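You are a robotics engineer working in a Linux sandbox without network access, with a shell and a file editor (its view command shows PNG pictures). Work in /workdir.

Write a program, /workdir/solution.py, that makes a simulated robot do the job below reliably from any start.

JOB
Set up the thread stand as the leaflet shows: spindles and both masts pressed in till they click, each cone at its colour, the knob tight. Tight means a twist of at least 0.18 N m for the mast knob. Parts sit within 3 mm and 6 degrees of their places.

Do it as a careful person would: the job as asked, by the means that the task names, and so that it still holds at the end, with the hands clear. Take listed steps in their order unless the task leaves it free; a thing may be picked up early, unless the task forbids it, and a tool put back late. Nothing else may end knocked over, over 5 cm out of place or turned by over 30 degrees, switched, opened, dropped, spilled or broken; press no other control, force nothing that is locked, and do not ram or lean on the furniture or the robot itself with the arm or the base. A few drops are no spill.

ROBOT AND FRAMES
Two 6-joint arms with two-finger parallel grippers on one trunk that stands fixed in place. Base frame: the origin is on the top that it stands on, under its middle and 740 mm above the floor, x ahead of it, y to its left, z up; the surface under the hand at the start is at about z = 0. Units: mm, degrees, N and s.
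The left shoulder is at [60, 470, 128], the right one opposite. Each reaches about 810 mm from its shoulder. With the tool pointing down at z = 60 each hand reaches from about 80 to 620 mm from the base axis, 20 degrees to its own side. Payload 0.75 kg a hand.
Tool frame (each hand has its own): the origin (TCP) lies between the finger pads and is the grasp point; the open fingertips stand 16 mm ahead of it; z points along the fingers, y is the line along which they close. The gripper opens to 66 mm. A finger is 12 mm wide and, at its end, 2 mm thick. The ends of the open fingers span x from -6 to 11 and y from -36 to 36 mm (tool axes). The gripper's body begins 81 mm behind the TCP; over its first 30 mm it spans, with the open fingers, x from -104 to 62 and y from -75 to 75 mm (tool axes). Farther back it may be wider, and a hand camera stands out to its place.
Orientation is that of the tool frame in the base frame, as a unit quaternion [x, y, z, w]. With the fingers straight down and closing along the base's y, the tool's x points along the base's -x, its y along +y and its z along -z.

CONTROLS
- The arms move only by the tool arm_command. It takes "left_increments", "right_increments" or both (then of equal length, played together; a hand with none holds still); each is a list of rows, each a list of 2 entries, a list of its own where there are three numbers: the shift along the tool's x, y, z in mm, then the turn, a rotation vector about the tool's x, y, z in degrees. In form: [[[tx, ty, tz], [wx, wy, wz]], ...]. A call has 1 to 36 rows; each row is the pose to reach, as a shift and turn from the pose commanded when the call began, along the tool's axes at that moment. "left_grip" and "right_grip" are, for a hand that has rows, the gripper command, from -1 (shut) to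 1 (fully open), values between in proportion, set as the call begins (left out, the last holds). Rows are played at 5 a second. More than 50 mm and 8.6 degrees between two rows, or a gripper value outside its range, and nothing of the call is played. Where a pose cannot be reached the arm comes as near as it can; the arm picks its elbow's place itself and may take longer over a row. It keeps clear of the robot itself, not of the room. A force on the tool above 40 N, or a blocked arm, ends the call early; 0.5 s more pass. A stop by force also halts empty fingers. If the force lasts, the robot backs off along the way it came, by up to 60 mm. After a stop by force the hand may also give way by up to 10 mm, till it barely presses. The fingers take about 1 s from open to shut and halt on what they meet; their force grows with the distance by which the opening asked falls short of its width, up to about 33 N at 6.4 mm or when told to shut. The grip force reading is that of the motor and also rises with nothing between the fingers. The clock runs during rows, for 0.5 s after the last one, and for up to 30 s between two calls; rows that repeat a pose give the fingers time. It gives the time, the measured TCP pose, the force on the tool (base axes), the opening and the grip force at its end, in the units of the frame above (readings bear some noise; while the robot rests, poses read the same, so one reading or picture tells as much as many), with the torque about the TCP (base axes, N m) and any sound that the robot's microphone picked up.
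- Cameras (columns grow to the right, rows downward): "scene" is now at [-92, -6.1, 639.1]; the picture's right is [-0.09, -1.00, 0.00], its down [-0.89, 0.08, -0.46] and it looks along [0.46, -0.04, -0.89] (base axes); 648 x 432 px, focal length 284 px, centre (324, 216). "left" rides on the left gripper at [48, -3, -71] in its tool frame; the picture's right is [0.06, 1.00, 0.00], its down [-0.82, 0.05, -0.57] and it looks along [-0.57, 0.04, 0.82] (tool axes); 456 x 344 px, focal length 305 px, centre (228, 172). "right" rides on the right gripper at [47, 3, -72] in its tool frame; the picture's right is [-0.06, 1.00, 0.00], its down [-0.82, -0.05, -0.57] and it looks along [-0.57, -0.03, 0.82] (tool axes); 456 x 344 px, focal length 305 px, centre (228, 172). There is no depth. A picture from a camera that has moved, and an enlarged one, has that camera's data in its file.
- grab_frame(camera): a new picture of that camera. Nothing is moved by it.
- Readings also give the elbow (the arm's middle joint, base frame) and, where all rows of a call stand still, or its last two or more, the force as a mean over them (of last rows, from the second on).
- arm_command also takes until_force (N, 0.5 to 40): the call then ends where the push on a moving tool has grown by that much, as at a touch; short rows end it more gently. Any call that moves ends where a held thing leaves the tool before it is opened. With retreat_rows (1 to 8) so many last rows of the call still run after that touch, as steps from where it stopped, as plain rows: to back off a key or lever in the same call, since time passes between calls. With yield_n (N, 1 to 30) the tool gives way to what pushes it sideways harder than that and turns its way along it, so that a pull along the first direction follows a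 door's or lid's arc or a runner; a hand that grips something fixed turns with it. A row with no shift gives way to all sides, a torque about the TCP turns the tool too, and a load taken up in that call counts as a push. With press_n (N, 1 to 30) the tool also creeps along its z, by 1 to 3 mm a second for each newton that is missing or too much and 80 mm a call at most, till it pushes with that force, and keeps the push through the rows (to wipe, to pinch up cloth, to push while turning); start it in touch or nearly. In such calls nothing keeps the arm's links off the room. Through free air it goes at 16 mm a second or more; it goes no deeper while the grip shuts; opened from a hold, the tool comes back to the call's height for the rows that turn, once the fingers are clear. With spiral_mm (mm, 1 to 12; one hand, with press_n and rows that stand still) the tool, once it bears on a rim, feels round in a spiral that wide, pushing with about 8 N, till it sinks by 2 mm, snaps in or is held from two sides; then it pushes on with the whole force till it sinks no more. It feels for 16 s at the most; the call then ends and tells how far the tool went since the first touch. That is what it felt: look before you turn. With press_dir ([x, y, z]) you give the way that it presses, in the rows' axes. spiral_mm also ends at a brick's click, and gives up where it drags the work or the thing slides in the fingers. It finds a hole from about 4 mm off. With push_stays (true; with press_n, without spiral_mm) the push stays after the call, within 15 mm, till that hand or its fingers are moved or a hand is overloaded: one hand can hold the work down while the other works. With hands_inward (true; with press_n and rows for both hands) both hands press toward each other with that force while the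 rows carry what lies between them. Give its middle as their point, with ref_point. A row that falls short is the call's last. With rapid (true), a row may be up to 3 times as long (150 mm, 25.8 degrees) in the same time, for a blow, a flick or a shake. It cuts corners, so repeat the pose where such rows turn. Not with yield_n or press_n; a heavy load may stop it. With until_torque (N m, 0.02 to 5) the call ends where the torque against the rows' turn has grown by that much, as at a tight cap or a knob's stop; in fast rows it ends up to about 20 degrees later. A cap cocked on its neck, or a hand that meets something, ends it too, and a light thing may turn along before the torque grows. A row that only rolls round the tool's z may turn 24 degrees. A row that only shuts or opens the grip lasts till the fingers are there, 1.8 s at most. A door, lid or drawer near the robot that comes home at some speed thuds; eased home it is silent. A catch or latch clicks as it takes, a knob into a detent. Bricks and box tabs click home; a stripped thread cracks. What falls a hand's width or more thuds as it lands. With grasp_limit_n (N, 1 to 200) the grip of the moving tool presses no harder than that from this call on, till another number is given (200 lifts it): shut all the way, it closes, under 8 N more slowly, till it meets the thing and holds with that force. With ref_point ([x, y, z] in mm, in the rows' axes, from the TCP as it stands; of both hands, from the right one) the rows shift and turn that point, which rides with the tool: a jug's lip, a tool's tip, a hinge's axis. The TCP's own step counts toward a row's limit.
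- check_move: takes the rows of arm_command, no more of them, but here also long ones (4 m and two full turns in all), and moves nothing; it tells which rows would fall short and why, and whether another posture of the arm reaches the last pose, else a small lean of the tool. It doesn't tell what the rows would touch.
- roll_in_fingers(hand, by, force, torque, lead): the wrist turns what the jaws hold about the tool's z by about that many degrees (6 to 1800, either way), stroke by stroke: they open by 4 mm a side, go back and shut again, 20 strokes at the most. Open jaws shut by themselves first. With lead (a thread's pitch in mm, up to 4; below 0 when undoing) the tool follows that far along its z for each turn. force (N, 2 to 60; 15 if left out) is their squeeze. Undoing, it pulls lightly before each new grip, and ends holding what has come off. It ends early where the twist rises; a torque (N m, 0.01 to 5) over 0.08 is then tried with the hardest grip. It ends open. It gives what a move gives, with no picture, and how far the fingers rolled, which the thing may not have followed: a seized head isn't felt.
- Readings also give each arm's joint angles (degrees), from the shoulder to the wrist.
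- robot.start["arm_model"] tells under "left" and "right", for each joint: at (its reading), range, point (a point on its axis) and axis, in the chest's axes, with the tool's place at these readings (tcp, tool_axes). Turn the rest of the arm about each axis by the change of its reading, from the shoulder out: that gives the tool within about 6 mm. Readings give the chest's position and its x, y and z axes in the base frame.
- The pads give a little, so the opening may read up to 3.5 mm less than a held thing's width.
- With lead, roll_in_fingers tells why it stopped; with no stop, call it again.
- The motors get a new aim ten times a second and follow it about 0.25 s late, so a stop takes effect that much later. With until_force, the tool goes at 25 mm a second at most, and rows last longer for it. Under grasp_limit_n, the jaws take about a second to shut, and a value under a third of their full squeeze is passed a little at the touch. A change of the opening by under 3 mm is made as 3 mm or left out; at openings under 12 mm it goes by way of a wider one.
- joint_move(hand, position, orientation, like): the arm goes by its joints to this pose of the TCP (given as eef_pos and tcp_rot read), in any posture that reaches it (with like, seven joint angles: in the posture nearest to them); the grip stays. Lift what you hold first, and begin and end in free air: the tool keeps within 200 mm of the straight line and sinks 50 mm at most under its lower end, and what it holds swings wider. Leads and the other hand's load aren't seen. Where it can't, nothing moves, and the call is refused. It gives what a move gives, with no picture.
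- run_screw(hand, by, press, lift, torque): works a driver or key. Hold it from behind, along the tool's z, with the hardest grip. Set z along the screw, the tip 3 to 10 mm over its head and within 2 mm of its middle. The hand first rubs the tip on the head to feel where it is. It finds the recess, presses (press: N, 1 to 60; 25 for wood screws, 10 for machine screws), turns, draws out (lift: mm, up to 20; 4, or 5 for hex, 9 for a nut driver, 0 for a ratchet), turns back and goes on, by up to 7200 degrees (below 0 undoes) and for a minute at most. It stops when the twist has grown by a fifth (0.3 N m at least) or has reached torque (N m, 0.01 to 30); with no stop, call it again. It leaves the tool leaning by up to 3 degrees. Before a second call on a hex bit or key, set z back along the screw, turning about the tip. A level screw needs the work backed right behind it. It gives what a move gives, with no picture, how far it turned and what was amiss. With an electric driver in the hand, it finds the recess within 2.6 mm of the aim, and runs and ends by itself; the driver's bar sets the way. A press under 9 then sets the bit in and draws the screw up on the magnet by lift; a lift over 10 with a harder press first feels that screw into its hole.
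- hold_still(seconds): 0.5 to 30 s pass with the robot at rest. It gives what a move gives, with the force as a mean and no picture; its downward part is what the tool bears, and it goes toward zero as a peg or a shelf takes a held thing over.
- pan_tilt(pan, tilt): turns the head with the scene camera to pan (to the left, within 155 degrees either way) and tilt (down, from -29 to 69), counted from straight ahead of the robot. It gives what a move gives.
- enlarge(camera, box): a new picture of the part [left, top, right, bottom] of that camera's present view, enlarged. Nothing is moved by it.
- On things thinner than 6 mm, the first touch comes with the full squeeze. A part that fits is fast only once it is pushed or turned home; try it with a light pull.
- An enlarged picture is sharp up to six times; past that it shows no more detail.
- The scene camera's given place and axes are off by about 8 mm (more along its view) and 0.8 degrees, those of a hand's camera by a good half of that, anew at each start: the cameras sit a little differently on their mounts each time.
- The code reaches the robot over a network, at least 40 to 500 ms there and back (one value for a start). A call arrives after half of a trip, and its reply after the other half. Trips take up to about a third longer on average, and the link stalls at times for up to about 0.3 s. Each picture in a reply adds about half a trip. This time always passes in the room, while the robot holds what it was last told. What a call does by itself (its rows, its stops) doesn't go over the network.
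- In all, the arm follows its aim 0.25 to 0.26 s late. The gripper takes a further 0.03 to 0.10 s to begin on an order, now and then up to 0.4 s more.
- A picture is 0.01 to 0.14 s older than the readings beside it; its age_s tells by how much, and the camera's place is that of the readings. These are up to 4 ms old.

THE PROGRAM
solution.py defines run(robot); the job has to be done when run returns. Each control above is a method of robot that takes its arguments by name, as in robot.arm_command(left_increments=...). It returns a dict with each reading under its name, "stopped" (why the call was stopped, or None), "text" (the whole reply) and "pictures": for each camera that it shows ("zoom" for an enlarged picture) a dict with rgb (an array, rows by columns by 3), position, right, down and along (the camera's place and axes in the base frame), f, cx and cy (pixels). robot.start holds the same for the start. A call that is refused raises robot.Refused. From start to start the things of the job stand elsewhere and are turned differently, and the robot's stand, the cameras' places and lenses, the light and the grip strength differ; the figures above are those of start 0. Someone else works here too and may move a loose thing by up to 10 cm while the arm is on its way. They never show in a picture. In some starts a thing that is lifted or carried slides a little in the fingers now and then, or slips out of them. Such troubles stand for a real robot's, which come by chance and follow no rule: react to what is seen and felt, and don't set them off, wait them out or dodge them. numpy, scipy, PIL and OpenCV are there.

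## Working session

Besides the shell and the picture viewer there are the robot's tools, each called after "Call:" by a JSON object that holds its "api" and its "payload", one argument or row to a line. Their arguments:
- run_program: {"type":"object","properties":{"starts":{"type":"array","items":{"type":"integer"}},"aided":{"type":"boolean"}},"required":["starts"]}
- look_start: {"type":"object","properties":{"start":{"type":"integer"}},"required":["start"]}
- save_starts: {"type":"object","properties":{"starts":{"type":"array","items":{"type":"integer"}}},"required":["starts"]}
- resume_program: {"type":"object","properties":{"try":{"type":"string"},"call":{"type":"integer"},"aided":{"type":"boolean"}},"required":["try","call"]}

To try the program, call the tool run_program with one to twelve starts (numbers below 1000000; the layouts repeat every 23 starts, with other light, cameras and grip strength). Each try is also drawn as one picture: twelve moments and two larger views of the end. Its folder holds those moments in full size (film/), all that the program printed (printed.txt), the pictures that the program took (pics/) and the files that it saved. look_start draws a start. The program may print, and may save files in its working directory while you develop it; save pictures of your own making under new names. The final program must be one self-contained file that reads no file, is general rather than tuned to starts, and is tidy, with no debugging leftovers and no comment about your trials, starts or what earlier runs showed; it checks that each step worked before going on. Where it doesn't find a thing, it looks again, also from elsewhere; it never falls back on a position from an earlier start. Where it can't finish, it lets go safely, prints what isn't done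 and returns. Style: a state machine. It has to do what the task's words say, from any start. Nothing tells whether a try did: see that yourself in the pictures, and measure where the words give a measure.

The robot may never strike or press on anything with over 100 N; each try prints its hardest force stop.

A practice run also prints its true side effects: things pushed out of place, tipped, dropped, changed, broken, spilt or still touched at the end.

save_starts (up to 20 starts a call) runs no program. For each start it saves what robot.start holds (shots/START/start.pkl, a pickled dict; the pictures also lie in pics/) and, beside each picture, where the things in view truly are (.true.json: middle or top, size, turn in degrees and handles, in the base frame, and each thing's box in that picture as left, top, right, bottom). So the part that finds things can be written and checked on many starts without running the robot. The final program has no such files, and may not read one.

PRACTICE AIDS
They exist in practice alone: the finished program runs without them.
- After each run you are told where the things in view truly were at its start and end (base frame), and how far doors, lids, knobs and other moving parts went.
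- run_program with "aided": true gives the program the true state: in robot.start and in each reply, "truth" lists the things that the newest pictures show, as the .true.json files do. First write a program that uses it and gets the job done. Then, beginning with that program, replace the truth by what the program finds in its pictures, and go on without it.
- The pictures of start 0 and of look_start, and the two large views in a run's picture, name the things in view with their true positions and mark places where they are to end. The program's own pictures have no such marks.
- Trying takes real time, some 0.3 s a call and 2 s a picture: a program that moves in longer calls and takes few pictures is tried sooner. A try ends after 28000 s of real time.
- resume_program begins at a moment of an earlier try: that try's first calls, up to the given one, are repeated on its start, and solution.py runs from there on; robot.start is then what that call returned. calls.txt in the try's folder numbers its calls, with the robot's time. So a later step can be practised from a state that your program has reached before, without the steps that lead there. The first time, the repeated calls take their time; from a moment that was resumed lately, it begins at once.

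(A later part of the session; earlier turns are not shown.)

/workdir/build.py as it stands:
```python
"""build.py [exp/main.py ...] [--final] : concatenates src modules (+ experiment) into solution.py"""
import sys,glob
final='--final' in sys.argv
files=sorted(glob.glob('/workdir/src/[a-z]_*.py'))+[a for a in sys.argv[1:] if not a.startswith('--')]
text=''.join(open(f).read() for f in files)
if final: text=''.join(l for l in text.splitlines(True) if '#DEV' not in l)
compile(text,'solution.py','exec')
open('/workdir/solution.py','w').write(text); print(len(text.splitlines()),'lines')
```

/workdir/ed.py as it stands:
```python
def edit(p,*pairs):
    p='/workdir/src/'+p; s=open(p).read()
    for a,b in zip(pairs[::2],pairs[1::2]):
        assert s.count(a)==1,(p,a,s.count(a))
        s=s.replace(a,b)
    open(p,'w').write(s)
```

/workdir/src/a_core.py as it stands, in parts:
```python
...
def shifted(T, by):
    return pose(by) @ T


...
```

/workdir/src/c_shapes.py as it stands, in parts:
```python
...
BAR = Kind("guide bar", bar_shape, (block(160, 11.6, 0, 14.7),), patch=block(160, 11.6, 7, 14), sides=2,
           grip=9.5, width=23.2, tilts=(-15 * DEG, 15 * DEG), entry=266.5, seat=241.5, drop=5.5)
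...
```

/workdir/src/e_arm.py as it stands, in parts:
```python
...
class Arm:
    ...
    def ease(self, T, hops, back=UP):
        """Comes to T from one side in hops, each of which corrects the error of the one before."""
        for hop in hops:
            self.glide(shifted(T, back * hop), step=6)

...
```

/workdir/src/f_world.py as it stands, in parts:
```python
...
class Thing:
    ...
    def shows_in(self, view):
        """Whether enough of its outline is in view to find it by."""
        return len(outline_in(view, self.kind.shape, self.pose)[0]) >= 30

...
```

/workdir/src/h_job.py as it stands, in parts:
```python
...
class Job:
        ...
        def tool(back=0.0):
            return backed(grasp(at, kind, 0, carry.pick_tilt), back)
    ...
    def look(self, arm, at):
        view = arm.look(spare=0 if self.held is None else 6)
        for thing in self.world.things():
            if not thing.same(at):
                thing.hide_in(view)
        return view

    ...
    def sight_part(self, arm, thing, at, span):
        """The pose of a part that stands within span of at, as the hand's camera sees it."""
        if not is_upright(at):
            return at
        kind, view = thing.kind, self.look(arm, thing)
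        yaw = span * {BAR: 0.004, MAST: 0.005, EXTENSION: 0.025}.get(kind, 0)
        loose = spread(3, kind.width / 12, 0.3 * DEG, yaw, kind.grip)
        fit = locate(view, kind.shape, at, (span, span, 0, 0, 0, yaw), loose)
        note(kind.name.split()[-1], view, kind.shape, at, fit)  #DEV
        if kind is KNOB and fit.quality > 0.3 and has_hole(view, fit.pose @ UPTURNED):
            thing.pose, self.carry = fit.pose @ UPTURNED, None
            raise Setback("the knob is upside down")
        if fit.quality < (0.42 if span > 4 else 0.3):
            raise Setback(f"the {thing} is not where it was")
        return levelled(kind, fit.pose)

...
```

```bash
cd /workdir && grep -n "def pick" -A75 src/h_job.py; cat exp/short.py; diff -r src src_bak17 | head -80
```

```text
196:    def pick(self):
197-        carry, thing = self.carry, self.carry.thing
198-        kind, arm, at = thing.kind, self.rig.arms[carry.hand], thing.pose @ flat(0, 0, carry.pick_spin)
199-        log("pick", thing, thing.pose[:3, 3], "lean %.0f" % (lean_of(at) / DEG), "to", carry.seat, carry.goal[:3, 3], "lean %.0f" % (lean_of(carry.goal) / DEG), carry.hand, "tilt %.0f %.0f" % (carry.pick_tilt / DEG, carry.tilt / DEG), "cost %.1f" % carry.cost)  #DEV
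200-
201-        def tool(back=0.0):
202-            return backed(grasp(at, kind, 0, carry.pick_tilt), back)
203-        self.travel(arm, tool(stand_off(kind)), wide_for(kind))
204-        at = self.sight_part(arm, thing, at, 14)
205-        arm.glide(tool(stand_off(kind) - 10), tool(9), step=10)
206-        at = self.sight_part(arm, thing, at, 4)
207-        arm.ease(tool(), (4, 0), -arm.pose()[:3, 2])
208-        arm.settle(tool(), 1.5)
209-        if kind in CLICK_IN and at[2, 2] < 0.5 and thing.middle()[2] < 12:
210-            arm.feel_down(6)    # a thin rod lying on the table is held well only with the fingertips right down
211-        if arm.touches():
212-            arm.relax()
213-        self.grip(arm, thing, kind.width)
214-        x, _, z = apply(holding(kind, 0, carry.pick_tilt) @ inv(arm.pose()) @ at, UP * kind.grip) - UP * kind.grip
215-        log("      held", twist(holding(kind, 0, carry.pick_tilt) @ inv(arm.pose()) @ at) / np.r_[1, 1, 1, DEG, DEG, DEG])  #DEV
216-        self.held = inv(holding(kind, 0, carry.tilt)) @ pose((x, 0, z))
217-        self.world.take(thing)
218-        arm.glide(shifted(arm.pose(), UP * carry.rise_at_pick()), step=6)
219-        return self.place
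220-
221-    def place(self):
222-        carry, thing = self.carry, self.carry.thing
223-        kind, arm, clicks = thing.kind, self.rig.arms[carry.hand], self.rig.clicks
224-
225-        def target(rise=0.0):
226-            goal = carry.goal if carry.seat is None else seated(kind, self.world.base.pose, carry.seat)
227-            return shifted(goal @ flat(0, 0, carry.place_spin) @ inv(self.held), UP * rise)
228-        self.travel(arm, target(carry.rise_at_goal()))
229-        support = self.world.fitted[-1] if kind in (BAR, KNOB) and carry.seat is not None else self.world.base
230-        for _ in range(5):
231-            view = self.look(arm, support)
232-            if is_upright(thing.pose):
233-                self.sight_held(arm, view)
234-            if carry.seat is not None and support.kind is BASE:
235-                self.sight_base(view, 3)
236-            elif support.kind is BAR and support.shows_in(view) and not self.is_in_place(view, support):
237-                raise Setback(f"the {support} is not where it was")
238-            if gap(arm.pose(), target()) < 10 and arm.pose()[2, 3] > target(carry.depth() + 6)[2, 3]:
239-                self.lower(arm, target(), carry.depth())
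240-                if support.kind is BAR and is_upright(thing.pose):  # the stud may have pushed it up the fingers
241-                    self.sight_held(arm, self.look(arm, thing))
242-                short = arm.pose()[2, 3] - target()[2, 3]
243-                if self.rig.clicks > clicks or short < (kind.drop if carry.depth() else 25):
244-                    break
245-                arm.glide(shifted(arm.pose(), UP * (carry.rise_at_goal() - short)), step=8)
246-            else:
247-                arm.glide(target(carry.rise_at_goal()), step=6)
248-        else:
249-            raise Setback(f"the {thing} does not go into its place")
250-        arm.relax()
251-        thing.pose, thing.seat, thing.slot = target() @ self.held, carry.seat, carry.slot
252-        thing.home = carry.seat is not None and self.rig.clicks > clicks
253-        self.carry, self.held, self.doubtful = None, None, None if carry.seat is None else thing
254-        self.world.put(thing)
255-        arm.set_opening(wide_for(kind))
256-        arm.glide(backed(arm.pose(), stand_off(kind) - 8), step=10)
257-        if self.doubtful and self.is_in_place(self.look(arm, thing), thing):
258-            self.accept(thing)
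259-        if not is_upright(carry.goal) and not self.examine(thing):
260-            self.lost_at = thing.middle()
261-            raise Setback(f"the {thing} has rolled away")
262-        return self.choose
263-
264-    def replan(self):
265-        """Finds another way to set down the part in hand: where it was going, else where it came from."""
266-        carry, thing = self.carry, self.carry.thing
267-        if carry.seat is not None:
268-            carry.goal = seated(thing.kind, self.world.base.pose, carry.seat)
269-        carry.tries += 1
270-        if carry.tries > 2 or not carry.plan_placing(self.world.obstacles()):
271-            self.carry = plan_putting_down(self.world, carry)


Job.MOST_SETBACKS = 3
_choose = Job.choose
def choose(self):
    return self.finish if due(self.world) is not SPINDLE and all(t.home for t in self.world.fitted) else _choose(self)
Job.choose = choose
diff -r src/c_shapes.py src_bak17/c_shapes.py
144,150d143
< def lid(box, spacing=10.0):
<     """Points all over a box's top, too close together for a thin rod to pass between them."""
<     x, y, half_x, half_y, _, _, top = box
<     xs, ys = (np.linspace(-h, h, int(2 * h / spacing) + 2) for h in (half_x, half_y))
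<     return np.array([(x + u, y + v, top) for u in xs for v in ys])
< 
< 
266,268d258
< CAMERA = block(20, 14, -95, -62, x=44)
< HOUSING = block(41, 24, -145, -85, x=-65)
< WRIST = rod(34, -200, -120)
270,271c260,263
< # Points all over the hand but for its fingers.
< PALM = np.vstack([skin(WRIST)] + [points(box) for box in (RAIL, CAMERA, HOUSING) for points in (skin, lid)])
---
> # Points all over the hand but for its fingers: rail, wrist, camera and the housing opposite it.
> PALM = np.vstack([skin(solid) for solid in (
>     RAIL, block(12, 56, -120, -78), rod(34, -200, -120), block(20, 14, -95, -62, x=44),
>     block(41, 24, -145, -85, x=-65), block(41, 12, -145, -85, x=-65))])
```

```bash
cd /workdir && cat src/h_job.py | sed -n 1,195p
```

```text
# ---------------------------------------------------------------- the state machine

HEAD_POSES = [(0, 62), (10, 58), (-10, 58)]     # pan and tilt, in degrees
TIGHT = 0.23                                    # N m as read: what the job asks, and the wrist's friction
WRUNG = 0.33                                    # the knob is turned up to this, as the reading is noisy


def wiggles(attempt):
    """Where to try a part that sticks, in mm, mm and degrees from its place: near it, then on wider rings."""
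    if attempt % 3 == 0:
        return [(0, 0, 0), (1.3, 0, 3), (-1.3, 0, -3), (0, 1.3, 0), (0, -1.3, 0)]
    radius, count = (2.0, 7) if attempt % 3 == 1 else (3.2, 10)
    angles = attempt + np.arange(count) * 2 * np.pi / count
    return [(0, 0, 0)] + [(radius * np.cos(a), radius * np.sin(a), 2 * (-1) ** i) for i, a in enumerate(angles)]


class Job:
    """Each state does one step, checks that it worked, and returns the next state.

    begin -> survey -> calibrate -> choose, which leads to one of these, and they back to it:
        make_room <-> haul                  slide the base within reach
        pick -> place, replan, inspect      carry a part to its place, or out of the way
        press, tighten                      make it fast
        hunt, review, tip_over              deal with a part that has moved or fallen
    A setback leads to recover -> survey, too many of them to give_up or let_go. The last state is finish.
    """

    MOST_STEPS = 400
    MOST_SETBACKS = 9   # without another part getting home in between

    def __init__(self, robot):
        self.rig, self.world = Rig(robot), World()
        self.head_poses = itertools.cycle(HEAD_POSES)
        self.overview = None        # the latest picture of the whole table
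        self.was_short = False      # whether a part was missing in it
        self.complete = None        # the last picture before it with no part missing
        self.lost_at = None         # where a part was last known to be
        self.hunts = 0              # how many have been in vain
        self.calibrated_at = None   # the base's pose when the arms were last calibrated on it
        self.base_goal = None       # where the base is being slid to
        self.pull = self.carry = None
        self.held = None            # the pose of the carried part in the tool's frame
        self.doubtful = None        # a part that may or may not be in its place on the stand
        self.guessed = []           # where the part that is being hunted may be
        self.busy = None            # the hand that set out last
        self.hopeless = False       # whether there have been too many setbacks to go on

    def run(self, state):
        setbacks, ways_out = [], iter([self.recover, self.recover, self.let_go])
        for step in itertools.count():
            if step == self.MOST_STEPS:
                self.hopeless, state = True, self.recover
            dump(self, state)  #DEV
            clicks = self.rig.clicks
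            try:
                state = state()
            except SETBACKS as setback:
                if not isinstance(setback, Setback): import traceback; log("CRASH", traceback.format_exc()); print("CRASH")  #DEV
                print(f"{state.__name__}: {setback}")
                log("SETBACK", state.__name__, setback)  #DEV
                setbacks.append(sum(t.home for t in self.world.fitted))
                if self.busy:
                    self.world.shunned = self.world.shunned[-3:] + [self.rig.arms[self.busy].pose()]
                self.hopeless |= setbacks.count(setbacks[-1]) >= self.MOST_SETBACKS
                state = next(ways_out, None) if self.hopeless else self.recover
            if self.rig.clicks < clicks:
                self.world.undo_click()
            if state is None:
                break
        pickle.dump(TRACE, open("trace.pkl", "wb"))  #DEV
        self.report()

    # ------------------------------------------------------------ states

    def begin(self):
        self.turn_head()
        for hand, arm in self.rig.arms.items():
            arm.swing(PARK[hand], 66)
        return self.survey

    def survey(self):
        self.look_over()
        if self.calibrated_at is None:
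            return self.calibrate
        has_moved = effort(self.calibrated_at, self.world.base.pose) > 30
        return self.calibrate if has_moved and not self.world.fitted else self.choose

    def calibrate(self):
        calibration, world = self.rig.calibration, self.world
        calibration.base_has_moved(world.base.pose)
        calibration.add(self.overview, Fit([self.overview], base_shape, world.base.pose, spread(5, 12, DEG, 0.03)))
        for arm in self.rig.arms.values():
            self.calibrate_arm(arm, thorough=self.calibrated_at is None)
        log("calibration", calibration.residuals, calibration.x[-3:], *[calibration.offsets(h) / DEG for h in HANDS], *[calibration.x[calibration.MOUNT[h]][:3] for h in HANDS])  #DEV
        self.overview.pose = calibration.camera("scene", self.overview.reported)
        self.calibrated_at = calibration.base()
        world.wall_distance = None
        world.survey(self.overview)
        return self.choose

    def choose(self):
        world, self.guessed = self.world, []
        if self.held is not None:
            return self.replan
        if self.doubtful:
            return self.inspect
        unfinished = next((t for t in world.fitted if not t.home), None)
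        if unfinished:
            return self.tighten if unfinished.kind is KNOB else self.press
        if due(world) is None:
            return self.finish
        parts = [t for t in world.racked() + world.loose if t.kind is due(world)]
        if not parts or (world.missing() and not self.hunts):
            return self.hunt if self.hunts < 3 else self.give_up
        if any(thing.suspect for thing in parts):
            return self.review
        if any(t.kind is BAR and not is_upright(t.pose) for t in world.loose):
            return self.tip_over
        if due(world) in (SPINDLE, HOLDER) and (self.base_goal is not None or not workable(world.base.pose, 14)):
            return self.make_room
        self.carry = (None if world.fitted else plan_clearing(world)) or plan_fitting(world, parts)
        return self.pick

    def hunt(self):
        """Looks for a missing part, which may have fallen over or onto something."""
        self.look_over()
        for thing in self.world.missing()[:1]:
            if not any(self.examine(guess, 0.6 - 0.08 * self.hunts) for guess in self.guesses(thing)):
                self.hunts += 1
                raise Setback(f"the {thing} is nowhere to be seen")
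        self.hunts = 0
        return self.choose

    def review(self):
        """Has a close look at a part that may have rolled on, or that a hand did not find as the overview shows it."""
        thing = next(t for t in self.world.loose if t.suspect and t.kind is due(self.world))
        thing.suspect, self.lost_at = False, thing.middle()
        if not self.examine(thing) and not thing.is_astray():
            self.world.put(thing)
        return self.choose

    def tip_over(self):
        """Lays the guide bar flat after it has fallen onto its edge."""
        bar = next(t for t in self.world.loose if t.kind is BAR)
        hand, (above, hold, lifted, leant, away) = plan_tipping(bar, self.world.obstacles(bar))
        arm = self.rig.arms[hand]
        self.travel(arm, above, 30)
        self.world.forget(bar)
        self.lost_at = bar.middle()
        arm.ease(hold, (14, 4, 0), -hold[:3, 2])
        self.grip(arm, bar, BAR.height)
        arm.glide(lifted, leant, step=8)
        arm.set_opening(28)
        arm.glide(away, step=8)
        self.lost_at = apply(leant, TIPS)
        return self.survey

    def make_room(self):
        """Plans the next pull on the base, or first clears a part out of its way."""
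        move = None if self.base_goal is None else Move(self.world, self.base_goal)
        if move is None or move.pulls is None:
            move = plan_move(self.world)
        self.base_goal = move.goal if move.pulls else None
        if not move.pulls:
            return self.survey
        if not move.in_the_way:
            self.pull = move.pulls[0]
            return self.haul
        for thing in move.in_the_way:
            self.carry = plan_set_aside(self.world, thing, move.end, move.swept())
            if self.carry:
                return self.pick
        raise Setback(f"there is no room to set the {move.in_the_way[0]} aside")

    def haul(self):
        pull, base, arm = self.pull, self.world.base, self.rig.arms[self.pull.hand]
        self.travel(arm, backed(base.pose @ pull.grip, 45), 66)
        self.sight_base(self.look(arm, base), 8)
        poses = [base.pose @ inv(pull.poses[0]) @ B @ pull.grip for B in pull.poses]
        arm.ease(poses[0], (24, 14, 0), -poses[0][:3, 2])
        self.grip(arm, base, 2 * SEAT_RADIUS)
        way = (poses[-1] - poses[0])[:3, 3] / gap(poses[-1], poses[0])
        arm.haul(poses[1:], way * (10 + 8 * abs(way @ base.pose[:3, 0])) + UP * 4)
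        uncovered = footprint(base.pose, BASE.solids, 15)
        reached = min(poses, key=lambda T: gap(T, arm.pose()))
        astray = (apply(arm.pose(), PAD) - apply(reached, PAD)) * (1, 1, 0)
        self.world.move_base(shifted(reached @ inv(pull.grip), astray))
        self.world.bare |= uncovered
        arm.set_opening(66)
        arm.glide(backed(arm.pose(), 55))
        self.sight_base(self.look(arm, base), 20, about=apply(arm.pose(), PAD))
        return self.make_room
```

```bash
cd /workdir && cat src/f_world.py | sed -n 1,175p; sed -n 255,287p src/c_shapes.py
```

```text
# ---------------------------------------------------------------- what is where

CELL = 3.0
GRID = np.stack(np.meshgrid(np.arange(-60, 780, CELL), np.arange(-630, 690, CELL), indexing="ij"), -1)


def level(z):
    """The grid of cells over the table, at height z."""
    return np.dstack([GRID, np.full(GRID.shape[:2], float(z))])


def cells(points):
    index = np.clip(np.round((points[..., :2] - GRID[0, 0]) / CELL), 0, np.array(GRID.shape[:2]) - 1).astype(int)
    return index[..., 0], index[..., 1]


def outside(solid, points):
    """How far points lie outside a solid, seen from above."""
    x, y, half_x, half_y, radius = solid[:5]
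    return norm(np.maximum(np.abs(points[..., :2] - (x, y)) - (half_x, half_y), 0)) - radius


@dataclass(eq=False)
class Thing:
    kind: Kind
    pose: np.ndarray
    colour: str = None
    slot: tuple = None      # its place in the rack
    seat: float = None      # where along the base it has been fitted
    home: bool = False      # whether it has been pressed home or tightened there
    presses: int = 0        # how often it has stood the hardest push there
    suspect: bool = False   # whether it needs a close look before it is taken

    def __str__(self):
        return f"{self.colour} cone" if self.kind is CONE else self.kind.name

    def middle(self):
        return apply(self.pose, UP * self.kind.height / 2)

    def is_astray(self):
        """Whether a loose part rests otherwise than such parts are laid out."""
        return self.slot is None and (self.kind.patch is None or not is_upright(self.pose) or self.pose[2, 3] > 6)

    def same(self, other):
        return self is other or (other is not None and self.slot is not None and self.slot == other.slot)

    def share(self, view, colour):
        """How much of the thing's body has this colour in a view; NaN if it is out of view."""
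        x, y, half_x, half_y, radius, bottom, top = self.kind.patch
        inner = skin((x, y, 0.6 * half_x, 0.6 * half_y, 0.6 * radius, bottom, top), 6.0)
        seen, hit = view.shows(colour, apply(self.pose, inner))
        return hit.sum() / seen.sum() if seen.mean() > 0.3 else np.nan

    def shows_in(self, view):
        """Whether enough of its outline is in view to find it by."""
        return len(outline_in(view, self.kind.shape, self.pose)[0]) >= 30

    def is_gone(self, view):
        return self.kind.patch is not None and self.share(view, "table") > 0.6

    def hide_in(self, view):
        for solid in self.kind.solids:
            points = apply(self.pose, skin(solid))
            view.hide(points, points[:, 2].max() - 2)


# The robot's own fixed parts: what its arms and the camera's pole stand on, and that pole.
MOUNTS = Thing(Kind("mounts", None, (rod(55, 0, 15), rod(42, 0, 60, x=-5), *[
    solid for x, y, _ in SHOULDER.values()
    for solid in (rod(108, 0, 22, x, y), rod(72, 0, 85, x, y), rod(55, 0, 170, x, y))])), np.eye(4))
POLE = Thing(Kind("pole", None, (rod(42, 60, 700, x=-5),)), np.eye(4))


def candidates(view, kind, colour, count, taken):
    """The likeliest poses of a thing of this colour standing on the table, with their scores."""
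    heights = np.linspace(*kind.patch[-2:], 3)
    body = np.mean([view.shows(colour, level(z))[1] for z in heights], 0).astype("f4")
    table = np.max([view.shows("table", level(z))[1] for z in (0, *heights[1:])], 0).astype("f4")
    body[taken] = 0
    half = int((norm(np.array(kind.patch[2:4])) + kind.patch[4] + 25) / CELL)
    around = np.dstack(np.mgrid[-half:half + 1, -half:half + 1]) * CELL
    yaws = [0.0] if kind.patch[4] else np.arange(0, 180, 4) * DEG
    scores = []
    for yaw in yaws:
        away = outside(kind.patch, around @ rot_z(yaw)[:2, :2])
        within, halo = (away <= 0).astype("f4"), ((away > 8) & (away < 20)).astype("f4")
        share = [cv2.filter2D(image, -1, kernel / kernel.sum(), borderType=cv2.BORDER_CONSTANT)
                 for image, kernel in ((body, within), (table, halo))]
        scores.append(share[0] * share[1])
    score, yaw, found = np.max(scores, 0), np.take(yaws, np.argmax(scores, 0)), []
    for _ in range(count):
        best = np.unravel_index(score.argmax(), score.shape)
        found.append((flat(*GRID[best], yaw[best]), score[best]))
        score[footprint(found[-1][0], [kind.patch], 25)] = 0
    return found


def footprint(T, solids, margin):
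    """The cells that these solids cover at pose T."""
    return distance_to(np.any([hull_of(np.c_[cells(apply(T, skin(solid)))]) for solid in solids], 0)) <= margin


def hull_of(indices):
    return cv2.fillConvexPoly(np.zeros(GRID.shape[:2], "u1"), cv2.convexHull(indices[:, ::-1].astype("i4")), 1) > 0


def distance_to(mask):
    return cv2.distanceTransform((mask == 0).astype("u1"), cv2.DIST_L2, 5) * CELL


def fit_standing(view, kind, guess, shift=6.0, slack=0.0):
    """Fits a thing that stands on the table; slack allows for an uncalibrated camera."""
    yaws = (0, 22, 45, 67) if kind is EXTENSION else (0,)
    loose = spread(shift, 12 * slack, DEG * slack, 0.2 if kind is EXTENSION else 0.05 * bool(kind.sides))
    return max((Fit([view], kind.shape, guess @ flat(0, 0, yaw * DEG), loose) for yaw in yaws),
               key=lambda fit: fit.quality)


def fit_resting(views, kind, shape, guess, slack=1.0):
    """Fits a part that stands or lies at about guess, with less quality where much of it is hidden."""
    if is_upright(guess):
        loose = spread(4, slack, 0.3 * slack ** 2 * DEG, 0.2 * bool(kind.sides), kind.height / 2)
    elif kind is BAR:
        loose = spread((4, slack), 4, (0, 2 * DEG))
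    else:
        loose = spread((slack, 4), 4, (5 * DEG, slack * DEG), 0, kind.height / 2)
    fit = Fit(views, shape, guess, loose, reaches=(4 + 2 * slack, 6, 4, 3, 2, 2)[slack == 1:])
    whole = Outline(apply(inv(fit.pose), views[0].pose[:3, 3]), fit.pose[2, :3])
    shape(whole)
    shown = max(len(outline_in(view, shape, fit.pose)[0]) for view in views)
    fit.quality *= min(1, shown / (0.75 * len(np.vstack(whole.rows))))
    return fit


def rummage(view, rests, centre, span):
    """For each of these rests, its likeliest place within span of a point: (score, pose, shape), the best first."""
    matches = [(score, T, shape) for rest, shape in rests
              for T, score in search(view, shape, pose(centre) @ rest, (span, span, 0, 0, 0, 0), pose(centre))]
    return sorted(matches, key=lambda match: -match[0])


def fits_about(view, kind, centre, span):
    """Fits of a part that stands or lies within span of a point, from its likeliest poses there."""
    matches = rummage(view, kind.rests, centre, span)
    best = matches[:3] + [match for match in matches[3:] if match[2] == kind.shape][:1]
    return [fit_resting([view], kind, shape, T) for score, T, shape in best if score > 0.12]


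def either_way(kind, T):
    """A fallen part's pose, and the same with its ends changed over."""
    return [T, T @ pose(UP * kind.height, rot_y(np.pi) @ rot_z(np.pi))][:1 + (T[2, 2] < 0.8 and kind.height > 80)]


def fit_in_hole(views, kind, mouth, depth):
    """Fits a rod that stands in a hole, right down in it or cocked in its mouth."""
    down = [search(view, kind.shape, mouth @ pose(-UP * depth), (10, 10, 0, 0, 0, 0))[0][0] for view in views]
    cocked = [mouth @ T @ pose(R=rot_y(18 * DEG)) @ inv(T) @ pose(-UP * 4) for T in turned_round(36)]
    fits = [fit_resting(views, kind, kind.shape, T, 5) for T in down + cocked]
    for fit in fits:
        fit.quality *= gap(fit.pose, mouth) < 14 and -depth - 4 < fit.pose[2, 3] - mouth[2, 3] < 3
    return max(fits, key=lambda fit: fit.quality)


def identify(views, kind, point, holes):
    """The best fit of a part that rests about a point: on the table, in a hole, or anyhow on top of something."""
    fits = [fit_resting(views, kind, fit.shape, T) for view in views
            for fit in fits_about(view, kind, np.r_[point[:2], 0], 30) for T in either_way(kind, fit.pose)]
    fits += [fit_in_hole(views, kind, *hole) for hole in holes if gap(hole[0], pose(point)) < 35]
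    if len(views) > 1 and max((fit.quality for fit in fits), default=0) < 0.75:
        matches = []
        for first, second in zip(views, views[1:] + views[:1]):
            for score, T, shape in rummage(first, kind.tumbles, np.r_[point[:2], 10], 30)[:40]:
                middle = apply(T, UP * kind.height / 2)
EDGEWISE = pose((0, 7, 12), turn((np.pi / 2, 0, 0)))            # the guide bar on its edge

# Where the spindles and the lower mast stand in their rack, along it and up.
RACK_SLOTS = [(SPINDLE, x, 15.0) for x in (-77.0, -39.0, -1.0, 37.0)] + [(MAST, 77.0, 4.0)]


# ---------------------------------------------------------------- the hand

PAD = np.array([2.5, 0.0, 9.0])     # where the fingers hold a thing, in the tool's frame
TIPS = np.array([3.0, 0.0, 16.0])   # where the shut fingers end
RAIL = block(24, 56, -120, -78)     # the fingers slide along it
CAMERA = block(20, 14, -95, -62, x=44)
HOUSING = block(41, 24, -145, -85, x=-65)
WRIST = rod(34, -200, -120)

# Points all over the hand but for its fingers.
PALM = np.vstack([skin(WRIST)] + [points(box) for box in (RAIL, CAMERA, HOUSING) for points in (skin, lid)])


def finger_points(opening, side, back=-78.0):
    """Points all over a finger, from its tip to so far behind the TCP."""
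    points = []
    for z in np.linspace(16, back, int((16 - back) / 12) + 1):
        s = (16 - z) / 94
        for x, y in itertools.product(np.linspace(-2 - 26 * s, 9.5 + 18 * s, 2 + int(4 * s)),
                                      np.linspace(-1.5 + 7 * s, 1.5 + 40 * s, 2 + int(2.9 * s))):
            points.append((x, side * (opening / 2 + y), z))
    return np.array(points)


@functools.cache
def hand_points(opening):
    return np.vstack([PALM, finger_points(opening, -1), finger_points(opening, 1)])
```

```bash
cd /workdir && sed -n 175,410p src/f_world.py
```

```text
                middle = apply(T, UP * kind.height / 2)
                sight = pose(middle, np.linalg.svd((middle - first.pose[:3, 3])[None])[2].T)
                T, more = search(second, shape, T, (28, 2, 2, 0, 0, 0), sight)[0]
                matches.append((score + more, T, shape))
        for _, guess, shape in sorted(matches, key=lambda match: -match[0])[:8]:
            for T in either_way(kind, guess):
                fit = fit_resting(views, kind, shape, T, 5)
                fit.quality -= 0.08
                fits += [fit] if -3 < apply(fit.pose, kind.sections)[..., 2].min() < 30 else []
    return max(fits, key=lambda fit: fit.quality, default=None)


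def has_hole(view, T):
    """Whether the middle of the knob's face at T is much darker than the rest of it."""
    rim = KNOB.sections[0] / KNOB.profile[0][0]
    light = view.sample(view.project(apply(T, np.multiply.outer((0, 1, 2, 3, 4, 8), rim))), 1.0).mean(-1)
    return np.median(light[-1]) - np.percentile(light[:-1], 5) > 0.45


def levelled(kind, T):
    """A standing part's pose without the slight lean of a fit."""
    return shifted(flat(0, 0, yaw_of(T), -kind.grip), apply(T, UP * kind.grip)) if is_upright(T) else T


def is_upright(T):
    return lean_of(T) < 6 * DEG


def tags_shown(view, base):
    """How much of the four colour tags shows where they belong on a base at this pose."""
    spots = np.array([(x, TAG_Y + y, PLATE_TOP) for x in range(-15, 16, 5) for y in range(-12, 13, 3)])
    return sum(view.shows(colour, apply(base, spots + (seat, 0, 0)))[1].mean() for colour, seat in SEATS.items())


class World:
    """The things on the table as last seen, the parts fitted so far, and where there is room."""

    WANTED = [(BAR, "black", 1), *[(CONE, colour, 1) for colour in SEATS],
              (HOLDER, "black", 4), (KNOB, "red", 1), (EXTENSION, "black", 1), (SPINDLE, None, 4), (MAST, None, 1)]

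    def __init__(self):
        self.base = self.rack = self.carried = None
        self.loose, self.fitted, self.slots = [], [], None
        self.bare = self.wall_distance = None
        self.shunned = []   # tool poses at which something went wrong

    def racked(self):
        return [Thing(kind, self.rack.pose @ pose((x, 0, z)), slot=(kind, x, z)) for kind, x, z in self.slots]

    def things(self):
        return [self.base, self.rack, *self.racked(), *self.loose, *self.fitted]

    def obstacles(self, without=None):
        return Obstacles([t for t in self.things() if not t.same(without)], self.wall_distance, self.shunned)

    def take(self, thing):
        self.forget(thing)
        self.bare |= footprint(thing.pose, thing.kind.solids, 10) & (thing.slot is None)
        self.carried = thing
        for other in self.loose:
            other.suspect |= not is_upright(other.pose)

    def put(self, thing):
        self.carried = None
        if thing.slot:
            self.slots.append(thing.slot)
        else:
            (self.loose if thing.seat is None else self.fitted).append(thing)

    def undo_click(self):
        """Books the last part that was clicked in as loose again."""
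        for thing in [t for t in self.fitted if t.kind in CLICK_IN][-1:]:
            thing.home, thing.presses = False, 0

    def move_base(self, T):
        for thing in self.fitted:
            thing.pose = T @ inv(self.base.pose) @ thing.pose
        self.base.pose = T

    def survey(self, view):
        """Finds everything in a picture of the whole table."""
        self.find_base(view)
        self.find_rack(view)
        self.bare = view.shows("table", level(0))[1]
        if self.wall_distance is None:
            self.find_walls(view)
        self.find_loose(view)

    def find_base(self, view):
        if self.base:
            for thing in self.fitted:
                thing.hide_in(view)
            fit = Fit([view], base_shape, self.base.pose, spread(5, yaw=0.03))
            view.cover[:] = -np.inf
            if fit.quality > 0.6:
                if norm(fit.pose - self.base.pose)[:2].max() > 3:
                    self.move_base(fit.pose)
                return
        guess, score = candidates(view, BASE, "white", 1, self.taken([]))[0]
        guess = max(guess, guess @ flat(0, 2 * BASE.patch[1], np.pi), key=lambda T: tags_shown(view, T))
        fit = fit_standing(view, BASE, guess, slack=not self.base)
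        log("base", score, fit.quality, fit.pose[:3, 3], tags_shown(view, guess), tags_shown(view, guess @ flat(0, -7, np.pi)))  #DEV
        if score < 0.3 or fit.quality < 0.4:
            raise Setback("the base was not found")
        self.base = self.base or Thing(BASE, np.eye(4), "white")
        self.move_base(flat(*view.on_plane(view.project(apply(fit.pose, UP * 20)), 20)[:2], yaw_of(fit.pose)))

    def find_rack(self, view):
        guess, score = candidates(view, RACK, "wood", 1, self.taken([self.base]))[0]
        if score < 0.4:
            if self.rack is None:
                raise Setback("the rack was not found")
            return
        ways = [fit_standing(view, RACK, guess).pose @ flat(0, 0, yaw) for yaw in (0, np.pi)]
        if self.rack is None:
            self.slots = list(RACK_SLOTS)
            _, x, z = RACK_SLOTS[-1]
            merits = [search(view, mast_shape, T @ pose((x, 0, z)), (8, 8, 0, 0, 0, 0), step=1.5)[0][1] for T in ways]
            log("rack ways", merits)  #DEV
        else:
            merits = [T[:3, 0] @ self.rack.pose[:3, 0] for T in ways]
        self.rack = Thing(RACK, ways[np.argmax(merits)], "wood")

    def find_walls(self, view):
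        """What is pale and large beyond the parts is the leaflet.

        A wall runs along the table's left edge, and things stand on the far half of the table to its right.
        """
        pale = view.shows("white", level(0))[1] & (GRID[..., 0] > 380) & (GRID[..., 1] > -250)
        pale &= ~footprint(self.base.pose, BASE.solids, 35)
        pale = distance_to(distance_to(~pale) > 18) <= 18
        pale = distance_to(distance_to(pale) > 70) > 70
        across = np.nonzero(self.bare[(GRID[:, 0, 0] > 100) & (GRID[:, 0, 0] < 600)].sum(0) > 15)[0]
        pale[:, across.max():] = True
        pale[GRID[:, 0, 0] > 515, :max(across.min() - 10, 1)] = True
        self.wall_distance = distance_to(np.maximum.accumulate(pale, 0))

    def missing(self):
        """The parts whose whereabouts are not known."""
        known = [(t.kind, t.colour) for t in (*self.racked(), *self.loose, *self.fitted, self.carried) if t]
        missing = [Thing(kind, None, colour) for kind, colour, count in self.WANTED
                   if known.count((kind, colour)) < count]
        return sorted(missing, key=lambda thing: ORDER.index(thing.kind))

    def forget(self, thing):
        self.slots = [slot for slot in self.slots if slot != thing.slot]
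        self.loose = [t for t in self.loose if t is not thing]

    def holes(self, kind):
        """The empty holes that such a part fits into: their mouths and depths."""
        holes = [(self.rack.pose @ pose((x, 0, RACK.height)), RACK.height - z) for owner, x, z in RACK_SLOTS
                 if owner is kind and (owner, x, z) not in self.slots]
        return holes + [(self.base.pose @ pose((x, 0, SEAT_TOP)), SEAT_TOP - kind.seat) for x in SEATS.values()
                        if kind is SPINDLE and all(t.seat != x for t in self.fitted)]

    def hide_in(self, view, but=None):
        """Covers the walls and the known things in a view."""
        for thing in [MOUNTS] + self.things():
            if thing is not but:
                thing.hide_in(view)
        behind = view.on_plane(np.dstack(np.indices(view.cover.shape)[::-1]), 0)
        view.cover[self.wall_distance[cells(behind)] < 3] = np.inf

    def hunt(self, view, thing, earlier=None):
        """The likeliest poses of a missing part in a view, the best first."""
        self.hide_in(view, but=self.base)
        kind, news, fits = thing.kind, view.news(earlier), []
        self.base.hide_in(view)
        top = hull_of(np.argwhere(distance_to(~self.bare) > 10)) & (self.wall_distance > 10)
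        for z, area in ((0, top), (SEAT_TOP, footprint(self.base.pose, BASE.solids[:1], 0))):
            seen, coloured = view.shows(thing.colour or "table", level(z + 8))
            likely = (seen if kind in CLICK_IN else coloured) & area & view.at(news, view.project(level(z + 8)))
            for i, j in itertools.product(*[range(0, n, 20) for n in area.shape]):
                if likely[i:i + 20, j:j + 20].sum() > 6:
                    fits += fits_about(view, kind, np.r_[GRID[i, j] + 10 * CELL, z], 33)
        fits += [fit_in_hole([view], kind, *hole) for hole in self.holes(kind)]
        fits = [fit for fit in fits if fit.quality > 0.33 and top[cells(apply(fit.pose, UP * kind.height / 2))]]
        for fit in fits:
            fit.quality *= view.at(news, outline_in(view, fit.shape, fit.pose)[1]).mean()
        chosen = []
        for fit in sorted(fits, key=lambda fit: -fit.quality):
            found = Thing(kind, fit.pose, thing.colour)
            if (fit.quality > 0.3 and (not thing.colour or found.share(view, thing.colour) > 0.4)
                    and all(norm(found.middle() - t.middle()) > 35 for t in chosen)):
                chosen.append(found)
                log("   hunt", found, "%.2f" % fit.quality, found.middle().round(), "lean %.0f" % (lean_of(fit.pose) / DEG))  #DEV
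        return chosen

    def taken(self, things):
        return np.any([footprint(t.pose, t.kind.solids, 5) for t in (MOUNTS, *things)], 0)

    def find_loose(self, view):
        """Brings the loose parts up to date; one that is not seen stays unless its place is bare."""
        found = [t for t in self.loose if t.is_astray() and not t.is_gone(view)]
        taken = self.taken([self.base, self.rack, *found])
        for kind, colour, count in self.WANTED:
            count -= sum(t.kind is kind and t.colour == colour for t in (*self.fitted, *found, self.carried) if t)
            seen = []
            for guess, score in candidates(view, kind, colour, count + 1, taken) if count and colour else ():
                fit = fit_standing(view, kind, guess)
                if score > (0.62 if colour == "black" else 0.3) and fit.quality > 0.45:
                    seen.append((score * fit.quality, Thing(kind, fit.pose, colour)))
            log("   seen", kind.name, colour, [(round(float(s), 2), t.pose[:2, 3].round().tolist()) for s, t in seen])  #DEV
            seen = [thing for _, thing in sorted(seen, key=lambda s: -s[0])]
            seen += [Thing(kind, t.pose, colour) for t in self.loose
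                     if t.kind is kind and t.colour == colour and t not in found and not t.is_gone(view)
                     and all(gap(t.pose, other.pose) > 35 for other in seen)]
            found += seen[:count]
            taken |= self.taken(seen[:count])
        self.loose = found


class Obstacles:
    """Tells how far points are from the robot's fixed parts, the walls and some things."""

    LEAN = 0.4      # the leaflet leans back, which leaves more room higher up

    def __init__(self, things, wall_distance, shunned=()):
        self.wall_distance, self.shunned = wall_distance, shunned
        solids = [(t.pose @ pose((x, y, (bottom + top) / 2)), (half_x, half_y, (top - bottom) / 2), radius)
                  for t in (MOUNTS, POLE, *things)
                  for x, y, half_x, half_y, radius, bottom, top in t.kind.solids]
        self.frames, self.half, self.radius = (np.array(column, "f4") for column in zip(*solids))
        self.extent = (np.abs(self.frames[:, :3, :3]) @ self.half[..., None])[..., 0] + self.radius[:, None]

    def dislike(self, T):
        return sum(2.0 for S in self.shunned if gap(S, T) < 60 and effort(pose(R=S[:3, :3]), pose(R=T[:3, :3])) < 100)

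    def clearance(self, points, enough=50.0):
        low, high = points.min(0), points.max(0)
        near = (np.abs(self.frames[:, :3, 3] - (low + high) / 2) < self.extent + (high - low) / 2 + enough).all(1)
        frames, half = self.frames[near], self.half[near, None]
        d = np.maximum(np.abs((points.astype("f4") - frames[:, None, :3, 3]) @ frames[:, :3, :3]) - half, 0)
        side = np.hypot(d[..., 0], d[..., 1]) - self.radius[near, None]
        solids = np.where(d[..., 2] > 0, np.hypot(np.maximum(side, 0), d[..., 2]), side).min(initial=enough)
        return min(solids, self.wall_distance[cells(points - points[:, 2:] * (self.LEAN, 0, 0))].min() - 3)
```

```bash
cd /workdir && sed -n 264,562p src/h_job.py
```

```text
    def replan(self):
        """Finds another way to set down the part in hand: where it was going, else where it came from."""
        carry, thing = self.carry, self.carry.thing
        if carry.seat is not None:
            carry.goal = seated(thing.kind, self.world.base.pose, carry.seat)
        carry.tries += 1
        if carry.tries > 2 or not carry.plan_placing(self.world.obstacles()):
            self.carry = plan_putting_down(self.world, carry)
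        return self.place

    def inspect(self):
        """Looks at the place where the doubtful part should be."""
        thing = self.doubtful
        thing.pose = seated(thing.kind, self.world.base.pose, thing.seat)
        for hand, T in plan_inspection(thing, self.world.obstacles(thing)):
            self.travel(self.rig.arms[hand], T, 66)
            if self.is_in_place(self.look(self.rig.arms[hand], thing), thing):
                self.accept(thing)
                return self.choose
        self.world.fitted = [t for t in self.world.fitted if t is not thing]
        self.doubtful = None
        raise Setback(f"the {thing} is not in its place")

    def press(self):
        thing = next(t for t in self.world.fitted if not t.home)

        def top():
            return apply(seated(thing.kind, self.world.base.pose, thing.seat), UP * (thing.kind.height + 1))
        hand, T = plan_press(top(), self.world.obstacles(thing), self.busy)
        log("press", thing, hand)  #DEV
        arm, planned, fresh = self.rig.arms[hand], top(), hand != self.busy
        self.travel(arm, shifted(T, UP * 14), 0)
        if fresh:
            self.sight_base(self.look(arm, self.world.base), 3)
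        T = shifted(T, top() - planned)
        arm.ease(T, (8, 3))
        arm.settle(shifted(T, UP * 3))
        thing.home = arm.press()
        firm = abs(arm.pose()[2, 3] - T[2, 3] + 1) < 4
        arm.glide(shifted(T, UP * 16), step=6)
        thing.presses += firm
        thing.home |= thing.presses > 1     # it stays put under the hardest push, so it has clicked before
        if not thing.home:
            self.doubtful = thing
            raise Setback(f"the {thing} did not click")
        return self.choose

    def tighten(self):
        knob = self.doubtful = self.world.fitted[-1]
        hand = min(HANDS, key=lambda hand: norm(knob.pose[:3, 3] - SHOULDER[hand]))
        arm, out = self.rig.arms[hand], knob.pose[:3, 3] - SHOULDER[hand]
        self.travel(arm, tool_down(knob.pose[:3, 3] + UP * 38, np.arctan2(out[1], out[0])), 46)
        knob.pose = self.sight_part(arm, knob, knob.pose, 4)
        hold, clicks = np.r_[knob.pose[:2, 3], KNOB.seat + 20], self.rig.clicks
        for stroke in range(14):
            arm.roll(-150 * DEG, 23 * DEG)
            if stroke == 0:
                arm.ease(tool_down(hold, heading_of(arm.pose())), (8, 3, 0))
            arm.settle(tool_down(hold, heading_of(arm.pose())), 1.8)
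            self.grip(arm, knob, KNOB.width)
            arm.bear_down(1 if stroke else 4)   # a hand that creeps up would lift the knob off, or part the masts
            resists = arm.roll(150 * DEG, 12 * DEG, until_torque=0.15)
            if self.rig.clicks < clicks:
                self.hopeless = True    # they cannot be pressed together through the knob
                raise Setback("the masts have come apart")
            torque = arm.wring(WRUNG) if resists else 0.0
            knob.home = torque >= TIGHT
            arm.relax()
            arm.set_opening(44)
            if knob.home:
                print(f"The knob is tight, at a twist of {torque:.2f} N m.")
                self.doubtful = None
                arm.glide(shifted(arm.pose(), UP * 22), step=8)
                return self.choose
        raise Setback("the knob does not come tight")

    def recover(self):
        """Draws the busy hand out of trouble; it keeps a part that it still holds."""
        if self.busy is None:
            return self.finish if self.hopeless else self.survey
        arm, carry = self.rig.arms[self.busy], self.carry
        arm.relax()
        if self.held is None and carry:
            self.carry, self.lost_at = None, carry.thing.middle()
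            self.world.forget(carry.thing)
        elif self.held is not None and arm.opening() < 0.7 * carry.thing.kind.width:
            self.held = self.carry = self.world.carried = None
            self.lost_at = arm.pose()[:3, 3] * (1, 1, 0)
            if carry.seat is not None and gap(arm.pose(), carry.goal) < 90:
                self.doubtful = Thing(carry.thing.kind, carry.goal, carry.thing.colour, seat=carry.seat)
        if self.held is not None:
            rise = carry.goal[2, 3] + carry.rise_at_goal() - (arm.pose() @ self.held)[2, 3]
            if rise > 3 and gap(arm.pose() @ self.held, carry.goal) < 30:
                arm.glide(shifted(arm.pose(), UP * rise), step=8)
        else:
            arm.set_opening(min(max(arm.opening() + 16, 30), 66))
            if clearance(arm.hand, arm.pose(), arm.opening(), self.obstacles()) < 12:
                self.back_off(arm)
        return self.give_up if self.hopeless else self.survey

    def give_up(self):
        """Sets down what is in hand and parks."""
        if self.held is not None:
            self.carry = plan_putting_down(self.world, self.carry)
            self.place()
        return self.finish

    def let_go(self):
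        """The last resort: lowers the part in hand onto whatever is below it and opens the fingers."""
        if self.held is not None:
            arm = self.rig.arms[self.carry.hand]
            arm.feel_down(apply(arm.pose() @ self.held, self.carry.thing.kind.skin)[:, 2].min())
            arm.set_opening(wide_for(self.carry.thing.kind))
            self.held = None
            self.back_off(arm)
        return self.finish

    def finish(self):
        for arm in self.rig.arms.values():
            self.park(arm)
        return None

    def report(self):
        undone = [f"{len(seats_for(kind)) - done} x {kind.name}" for kind in ORDER
                  if (done := sum(t.kind is kind and t.home for t in self.world.fitted)) < len(seats_for(kind))]
        print("Not done: " + ", ".join(undone) if undone else "The thread stand is set up.")

    # ------------------------------------------------------------ moving

    def obstacles(self):
        """The obstacles for a way, with a part taken to be wherever it may be."""
        maybe = self.guessed + [self.doubtful] * bool(self.doubtful)
        return Obstacles(self.world.things() + maybe, self.world.wall_distance)

    def park(self, arm):
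        if effort(arm.pose(), PARK[arm.hand]) > 40:
            self.travel(arm, PARK[arm.hand], parking=True)

    def travel(self, arm, T, opening=None, parking=False, margin=16.0):
        """Takes a hand to T by a clear way, with the other one parked."""
        if not parking:
            self.park(next(other for other in self.rig.arms.values() if other is not arm))
        carrying = self.held is not None and arm.hand == self.carry.hand
        load = apply(self.held, self.carry.thing.kind.skin) if carrying else None
        widest = max(arm.opening(), opening or 0)
        self.busy = arm.hand
        route = find_route(arm.hand, arm.pose(), T, widest, self.obstacles(), load, margin)
        arm.glide(*route, step=28 if carrying else 36, opening=opening)

    def back_off(self, arm):
        ways = [backed(arm.pose(), by) for by in (45, 30, 15)] + [shifted(arm.pose(), UP * by) for by in (30, 15)]
        arm.glide(next((T for T in ways if joint_margin(inverse(arm.hand, T)) > -5 * DEG), arm.pose()), step=10)

    def grip(self, arm, thing, width):
        if abs(arm.set_opening(0) - width + 1) > 3.5:
            raise Setback(f"the fingers did not get hold of the {thing}")

    def lower(self, arm, T, depth):
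        """Lowers the held part into its place, wiggling it if it sticks."""
        clicks = self.rig.clicks
        arm.ease(T, (depth + 9, depth + 3))
        arm.settle(shifted(T, UP * (depth + 3)))
        kind, offsets, about = self.carry.thing.kind, wiggles(self.carry.lowerings) if depth else [], T @ self.held
        self.carry.lowerings += 1
        for _ in range(16 + len(offsets)):
            short, sticks = arm.pose()[2, 3] - T[2, 3], arm.force()[2] > arm.TOUCH
            if self.rig.clicks > clicks or short < (kind.drop - 1 if sticks else 0.7) or (sticks and not offsets):
                break
            if sticks:
                x, y, yaw = offsets.pop(0)
                S = about @ flat(x, y, yaw * DEG * bool(kind.sides)) @ inv(self.held)
                arm.glide(shifted(S, UP * (short - 4)), step=6)
            else:
                arm.ease(T, [-0.5 if short < 9 else max(short - (7 if short > depth else 22), 5)])

    def accept(self, thing):
        """Books a part as being in its place; one that has to click or be tightened is not home yet."""
        self.doubtful, thing.home = None, thing.home or thing.kind not in CLICK_IN + (KNOB,)
        if thing not in self.world.fitted:
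            self.world.put(thing)

    # ------------------------------------------------------------ looking

    def look(self, arm, at):
        view = arm.look(spare=0 if self.held is None else 6)
        for thing in self.world.things():
            if not thing.same(at):
                thing.hide_in(view)
        return view

    def turn_head(self):
        pan, tilt = next(self.head_poses)
        self.rig.call("pan_tilt", pan=pan, tilt=tilt)
        self.overview = self.complete = None

    def look_over(self):
        """Surveys the table with the hands out of the way; if that fails, the head turns for the next go."""
        for arm in self.rig.arms.values():
            self.park(arm)
        if self.overview and not self.was_short:
            self.complete = self.overview
        self.overview = self.rig.overview()
        try:
            self.world.survey(self.overview)
        except Setback:
            self.turn_head()
            raise
        self.was_short = bool(self.world.missing())
        for thing in self.world.loose:
            where_lost = self.lost_at is not None and norm((thing.middle() - self.lost_at)[:2]) < 30
            thing.suspect = where_lost or not is_upright(thing.pose)

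    def looks_at(self, point, count, distances):
        """Views of a point from the hand that is nearest to it."""
        for hand in sorted(HANDS, key=lambda hand: norm(point - SHOULDER[hand])):
            poses = plan_looks(hand, [point], self.obstacles(), count, 25, distances)
            for T in poses:
                self.travel(self.rig.arms[hand], T, 66)
                yield self.rig.arms[hand].look()
            if poses:
                return

    def outlooks(self):
        """Views to hunt in, each with an earlier one to compare it with: the overview, then the hands' views."""
        for arm in self.rig.arms.values():
            arm.hide_in(self.overview)
        yield from ((self.overview, earlier) for earlier in dict.fromkeys([self.complete, None]))
        start = self.world.base.middle() if self.lost_at is None else self.lost_at
        points = [np.array([x, y, 0.0]) for x in (130, 370, 600) for y in (-420, -140, 140, 420)]
        for point in [start] + sorted(points, key=lambda point: norm(point - start)):
            yield from ((view, None) for view in self.looks_at(point, 1 + (point is start), (250, 330)))

    def guesses(self, thing):
        """Where a missing part may be: in a hole under where it was lost, then view by view, and no place twice."""
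        self.guessed = [Thing(thing.kind, mouth @ pose(-UP * depth)) for mouth, depth in self.world.holes(thing.kind)]
        tried = [t for t in self.guessed if self.lost_at is not None and gap(t.pose, pose(self.lost_at)) < 20]
        yield from tried
        for view, earlier in self.outlooks():
            fresh = [guess for guess in self.world.hunt(view, thing, earlier)
                     if all(norm(guess.middle() - t.middle()) > 25 for t in tried)][:3]
            tried += fresh
            self.guessed += fresh
            yield from fresh

    def examine(self, thing, least=0.45):
        """Finds a loose part's pose from close by, from three sides; forgets the part if it is not there."""
        world, middle = self.world, thing.middle()
        world.forget(thing)
        world.put(thing)
        views = list(self.looks_at(middle, 3, 150 + thing.kind.height / 4 + np.array([0, 40])))
        world.forget(thing)
        for view in views:
            world.hide_in(view)
        fit = views and identify(views, thing.kind, middle, world.holes(thing.kind))
        if fit: [note("examine_" + thing.kind.name.split()[-1], view, fit.shape, thing.pose, fit) for view in views]  #DEV
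        if not fit or fit.quality < least or fit.count < 25:
            return False
        thing.pose = levelled(thing.kind, fit.pose)
        world.put(thing)
        return True

    def calibrate_arm(self, arm, thorough):
        calibration, base, views = self.rig.calibration, self.world.base, []
        targets = apply(base.pose, [(x, 0, SEAT_TOP) for x in (-110, -50, 0, 50, 110)])
        for T in plan_looks(arm.hand, targets, self.world.obstacles(), 7 if thorough else 3, 35):
            self.travel(arm, T, 66, margin=32)
            view = self.look(arm, base)
            swing = np.array([0, 0, 0, 11, 11, 9]) * DEG * (1 if thorough else 0.3)
            guess = search(view, base_shape, base.pose, swing, about=view.pose, step=5)[0][0]
            fit = Fit([view], base_shape, guess, spread(10, 15, 3 * DEG, 3 * DEG), reaches=(16, 12, 8, 5, 3, 2, 2))
            note("calib", view, base_shape, base.pose, fit)  #DEV
            views.append(view)
            if fit.quality > 0.55 and fit.count > 60:
                calibration.add(view, fit)
                self.world.move_base(calibration.base())
        if thorough:
            view = views[0]
            view.rgb, view.blurred, view.pose = np.max([v.rgb for v in views], 0), {}, calibration.mount(arm.hand)
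            view.cover[:] = -np.inf
            guess = search(view, open_fingers_shape, np.eye(4), (9, 9, 9, 0, 0, 0), step=4)[0][0]
            fit = Fit([view], open_fingers_shape, guess, spread(3, 3, 0.5 * DEG, 0.5 * DEG))
            note("fingers", view, open_fingers_shape, np.eye(4), fit)  #DEV
            if fit.quality > 0.5:
                calibration.add(view, fit, of_base=False)
                self.world.move_base(calibration.base())

    def sight_base(self, view, span, about=None):
        base = self.world.base
        if not base.shows_in(view):
            return
        pivot = base.pose if about is None else pose((*about[:2], 0))
        fit = locate(view, base_shape, base.pose, (span, span, 0, 0, 0, span * 0.008 * (about is not None)),
                     spread(min(span, 5), yaw=min(span, 5) / 200), pivot)
        note("base", view, base_shape, base.pose, fit)  #DEV
        if fit.quality < 0.45:
            raise Setback("the base is not where it was")
        self.world.move_base(fit.pose)

    def sight_part(self, arm, thing, at, span):
```

```bash
cd /workdir && python3 - <<'E'
from ed import edit
edit('h_job.py', '''        kind, view = thing.kind, self.look(arm, thing)
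        yaw = span * {BAR''', '''        kind, view = thing.kind, self.look(arm, thing)
        if span <= 4 and not Thing(kind, at).shows_in(view):
            return at   # too much of it is hidden to better what is known
        yaw = span * {BAR''')
edit('h_job.py', '''        at = self.sight_part(arm, thing, at, 4)
        arm.ease(tool(), (4, 0)''', '''        at = self.sight_part(arm, thing, at, 4)
        if thing.slot:
            self.world.rack.pose = shifted(self.world.rack.pose, (at - thing.pose)[:3, 3] * (1, 1, 0))
        arm.ease(tool(), (4, 0)''')
E
python3 build.py exp/short.py && python3 -c "import solution" && grep -n "shows_in" src/*.py
```

```text
2771 lines
src/f_world.py:56:    def shows_in(self, view):
src/h_job.py:238:            elif support.kind is BAR and support.shows_in(view) and not self.is_in_place(view, support):
src/h_job.py:554:        if not base.shows_in(view):
src/h_job.py:569:        if span <= 4 and not Thing(kind, at).shows_in(view):
```

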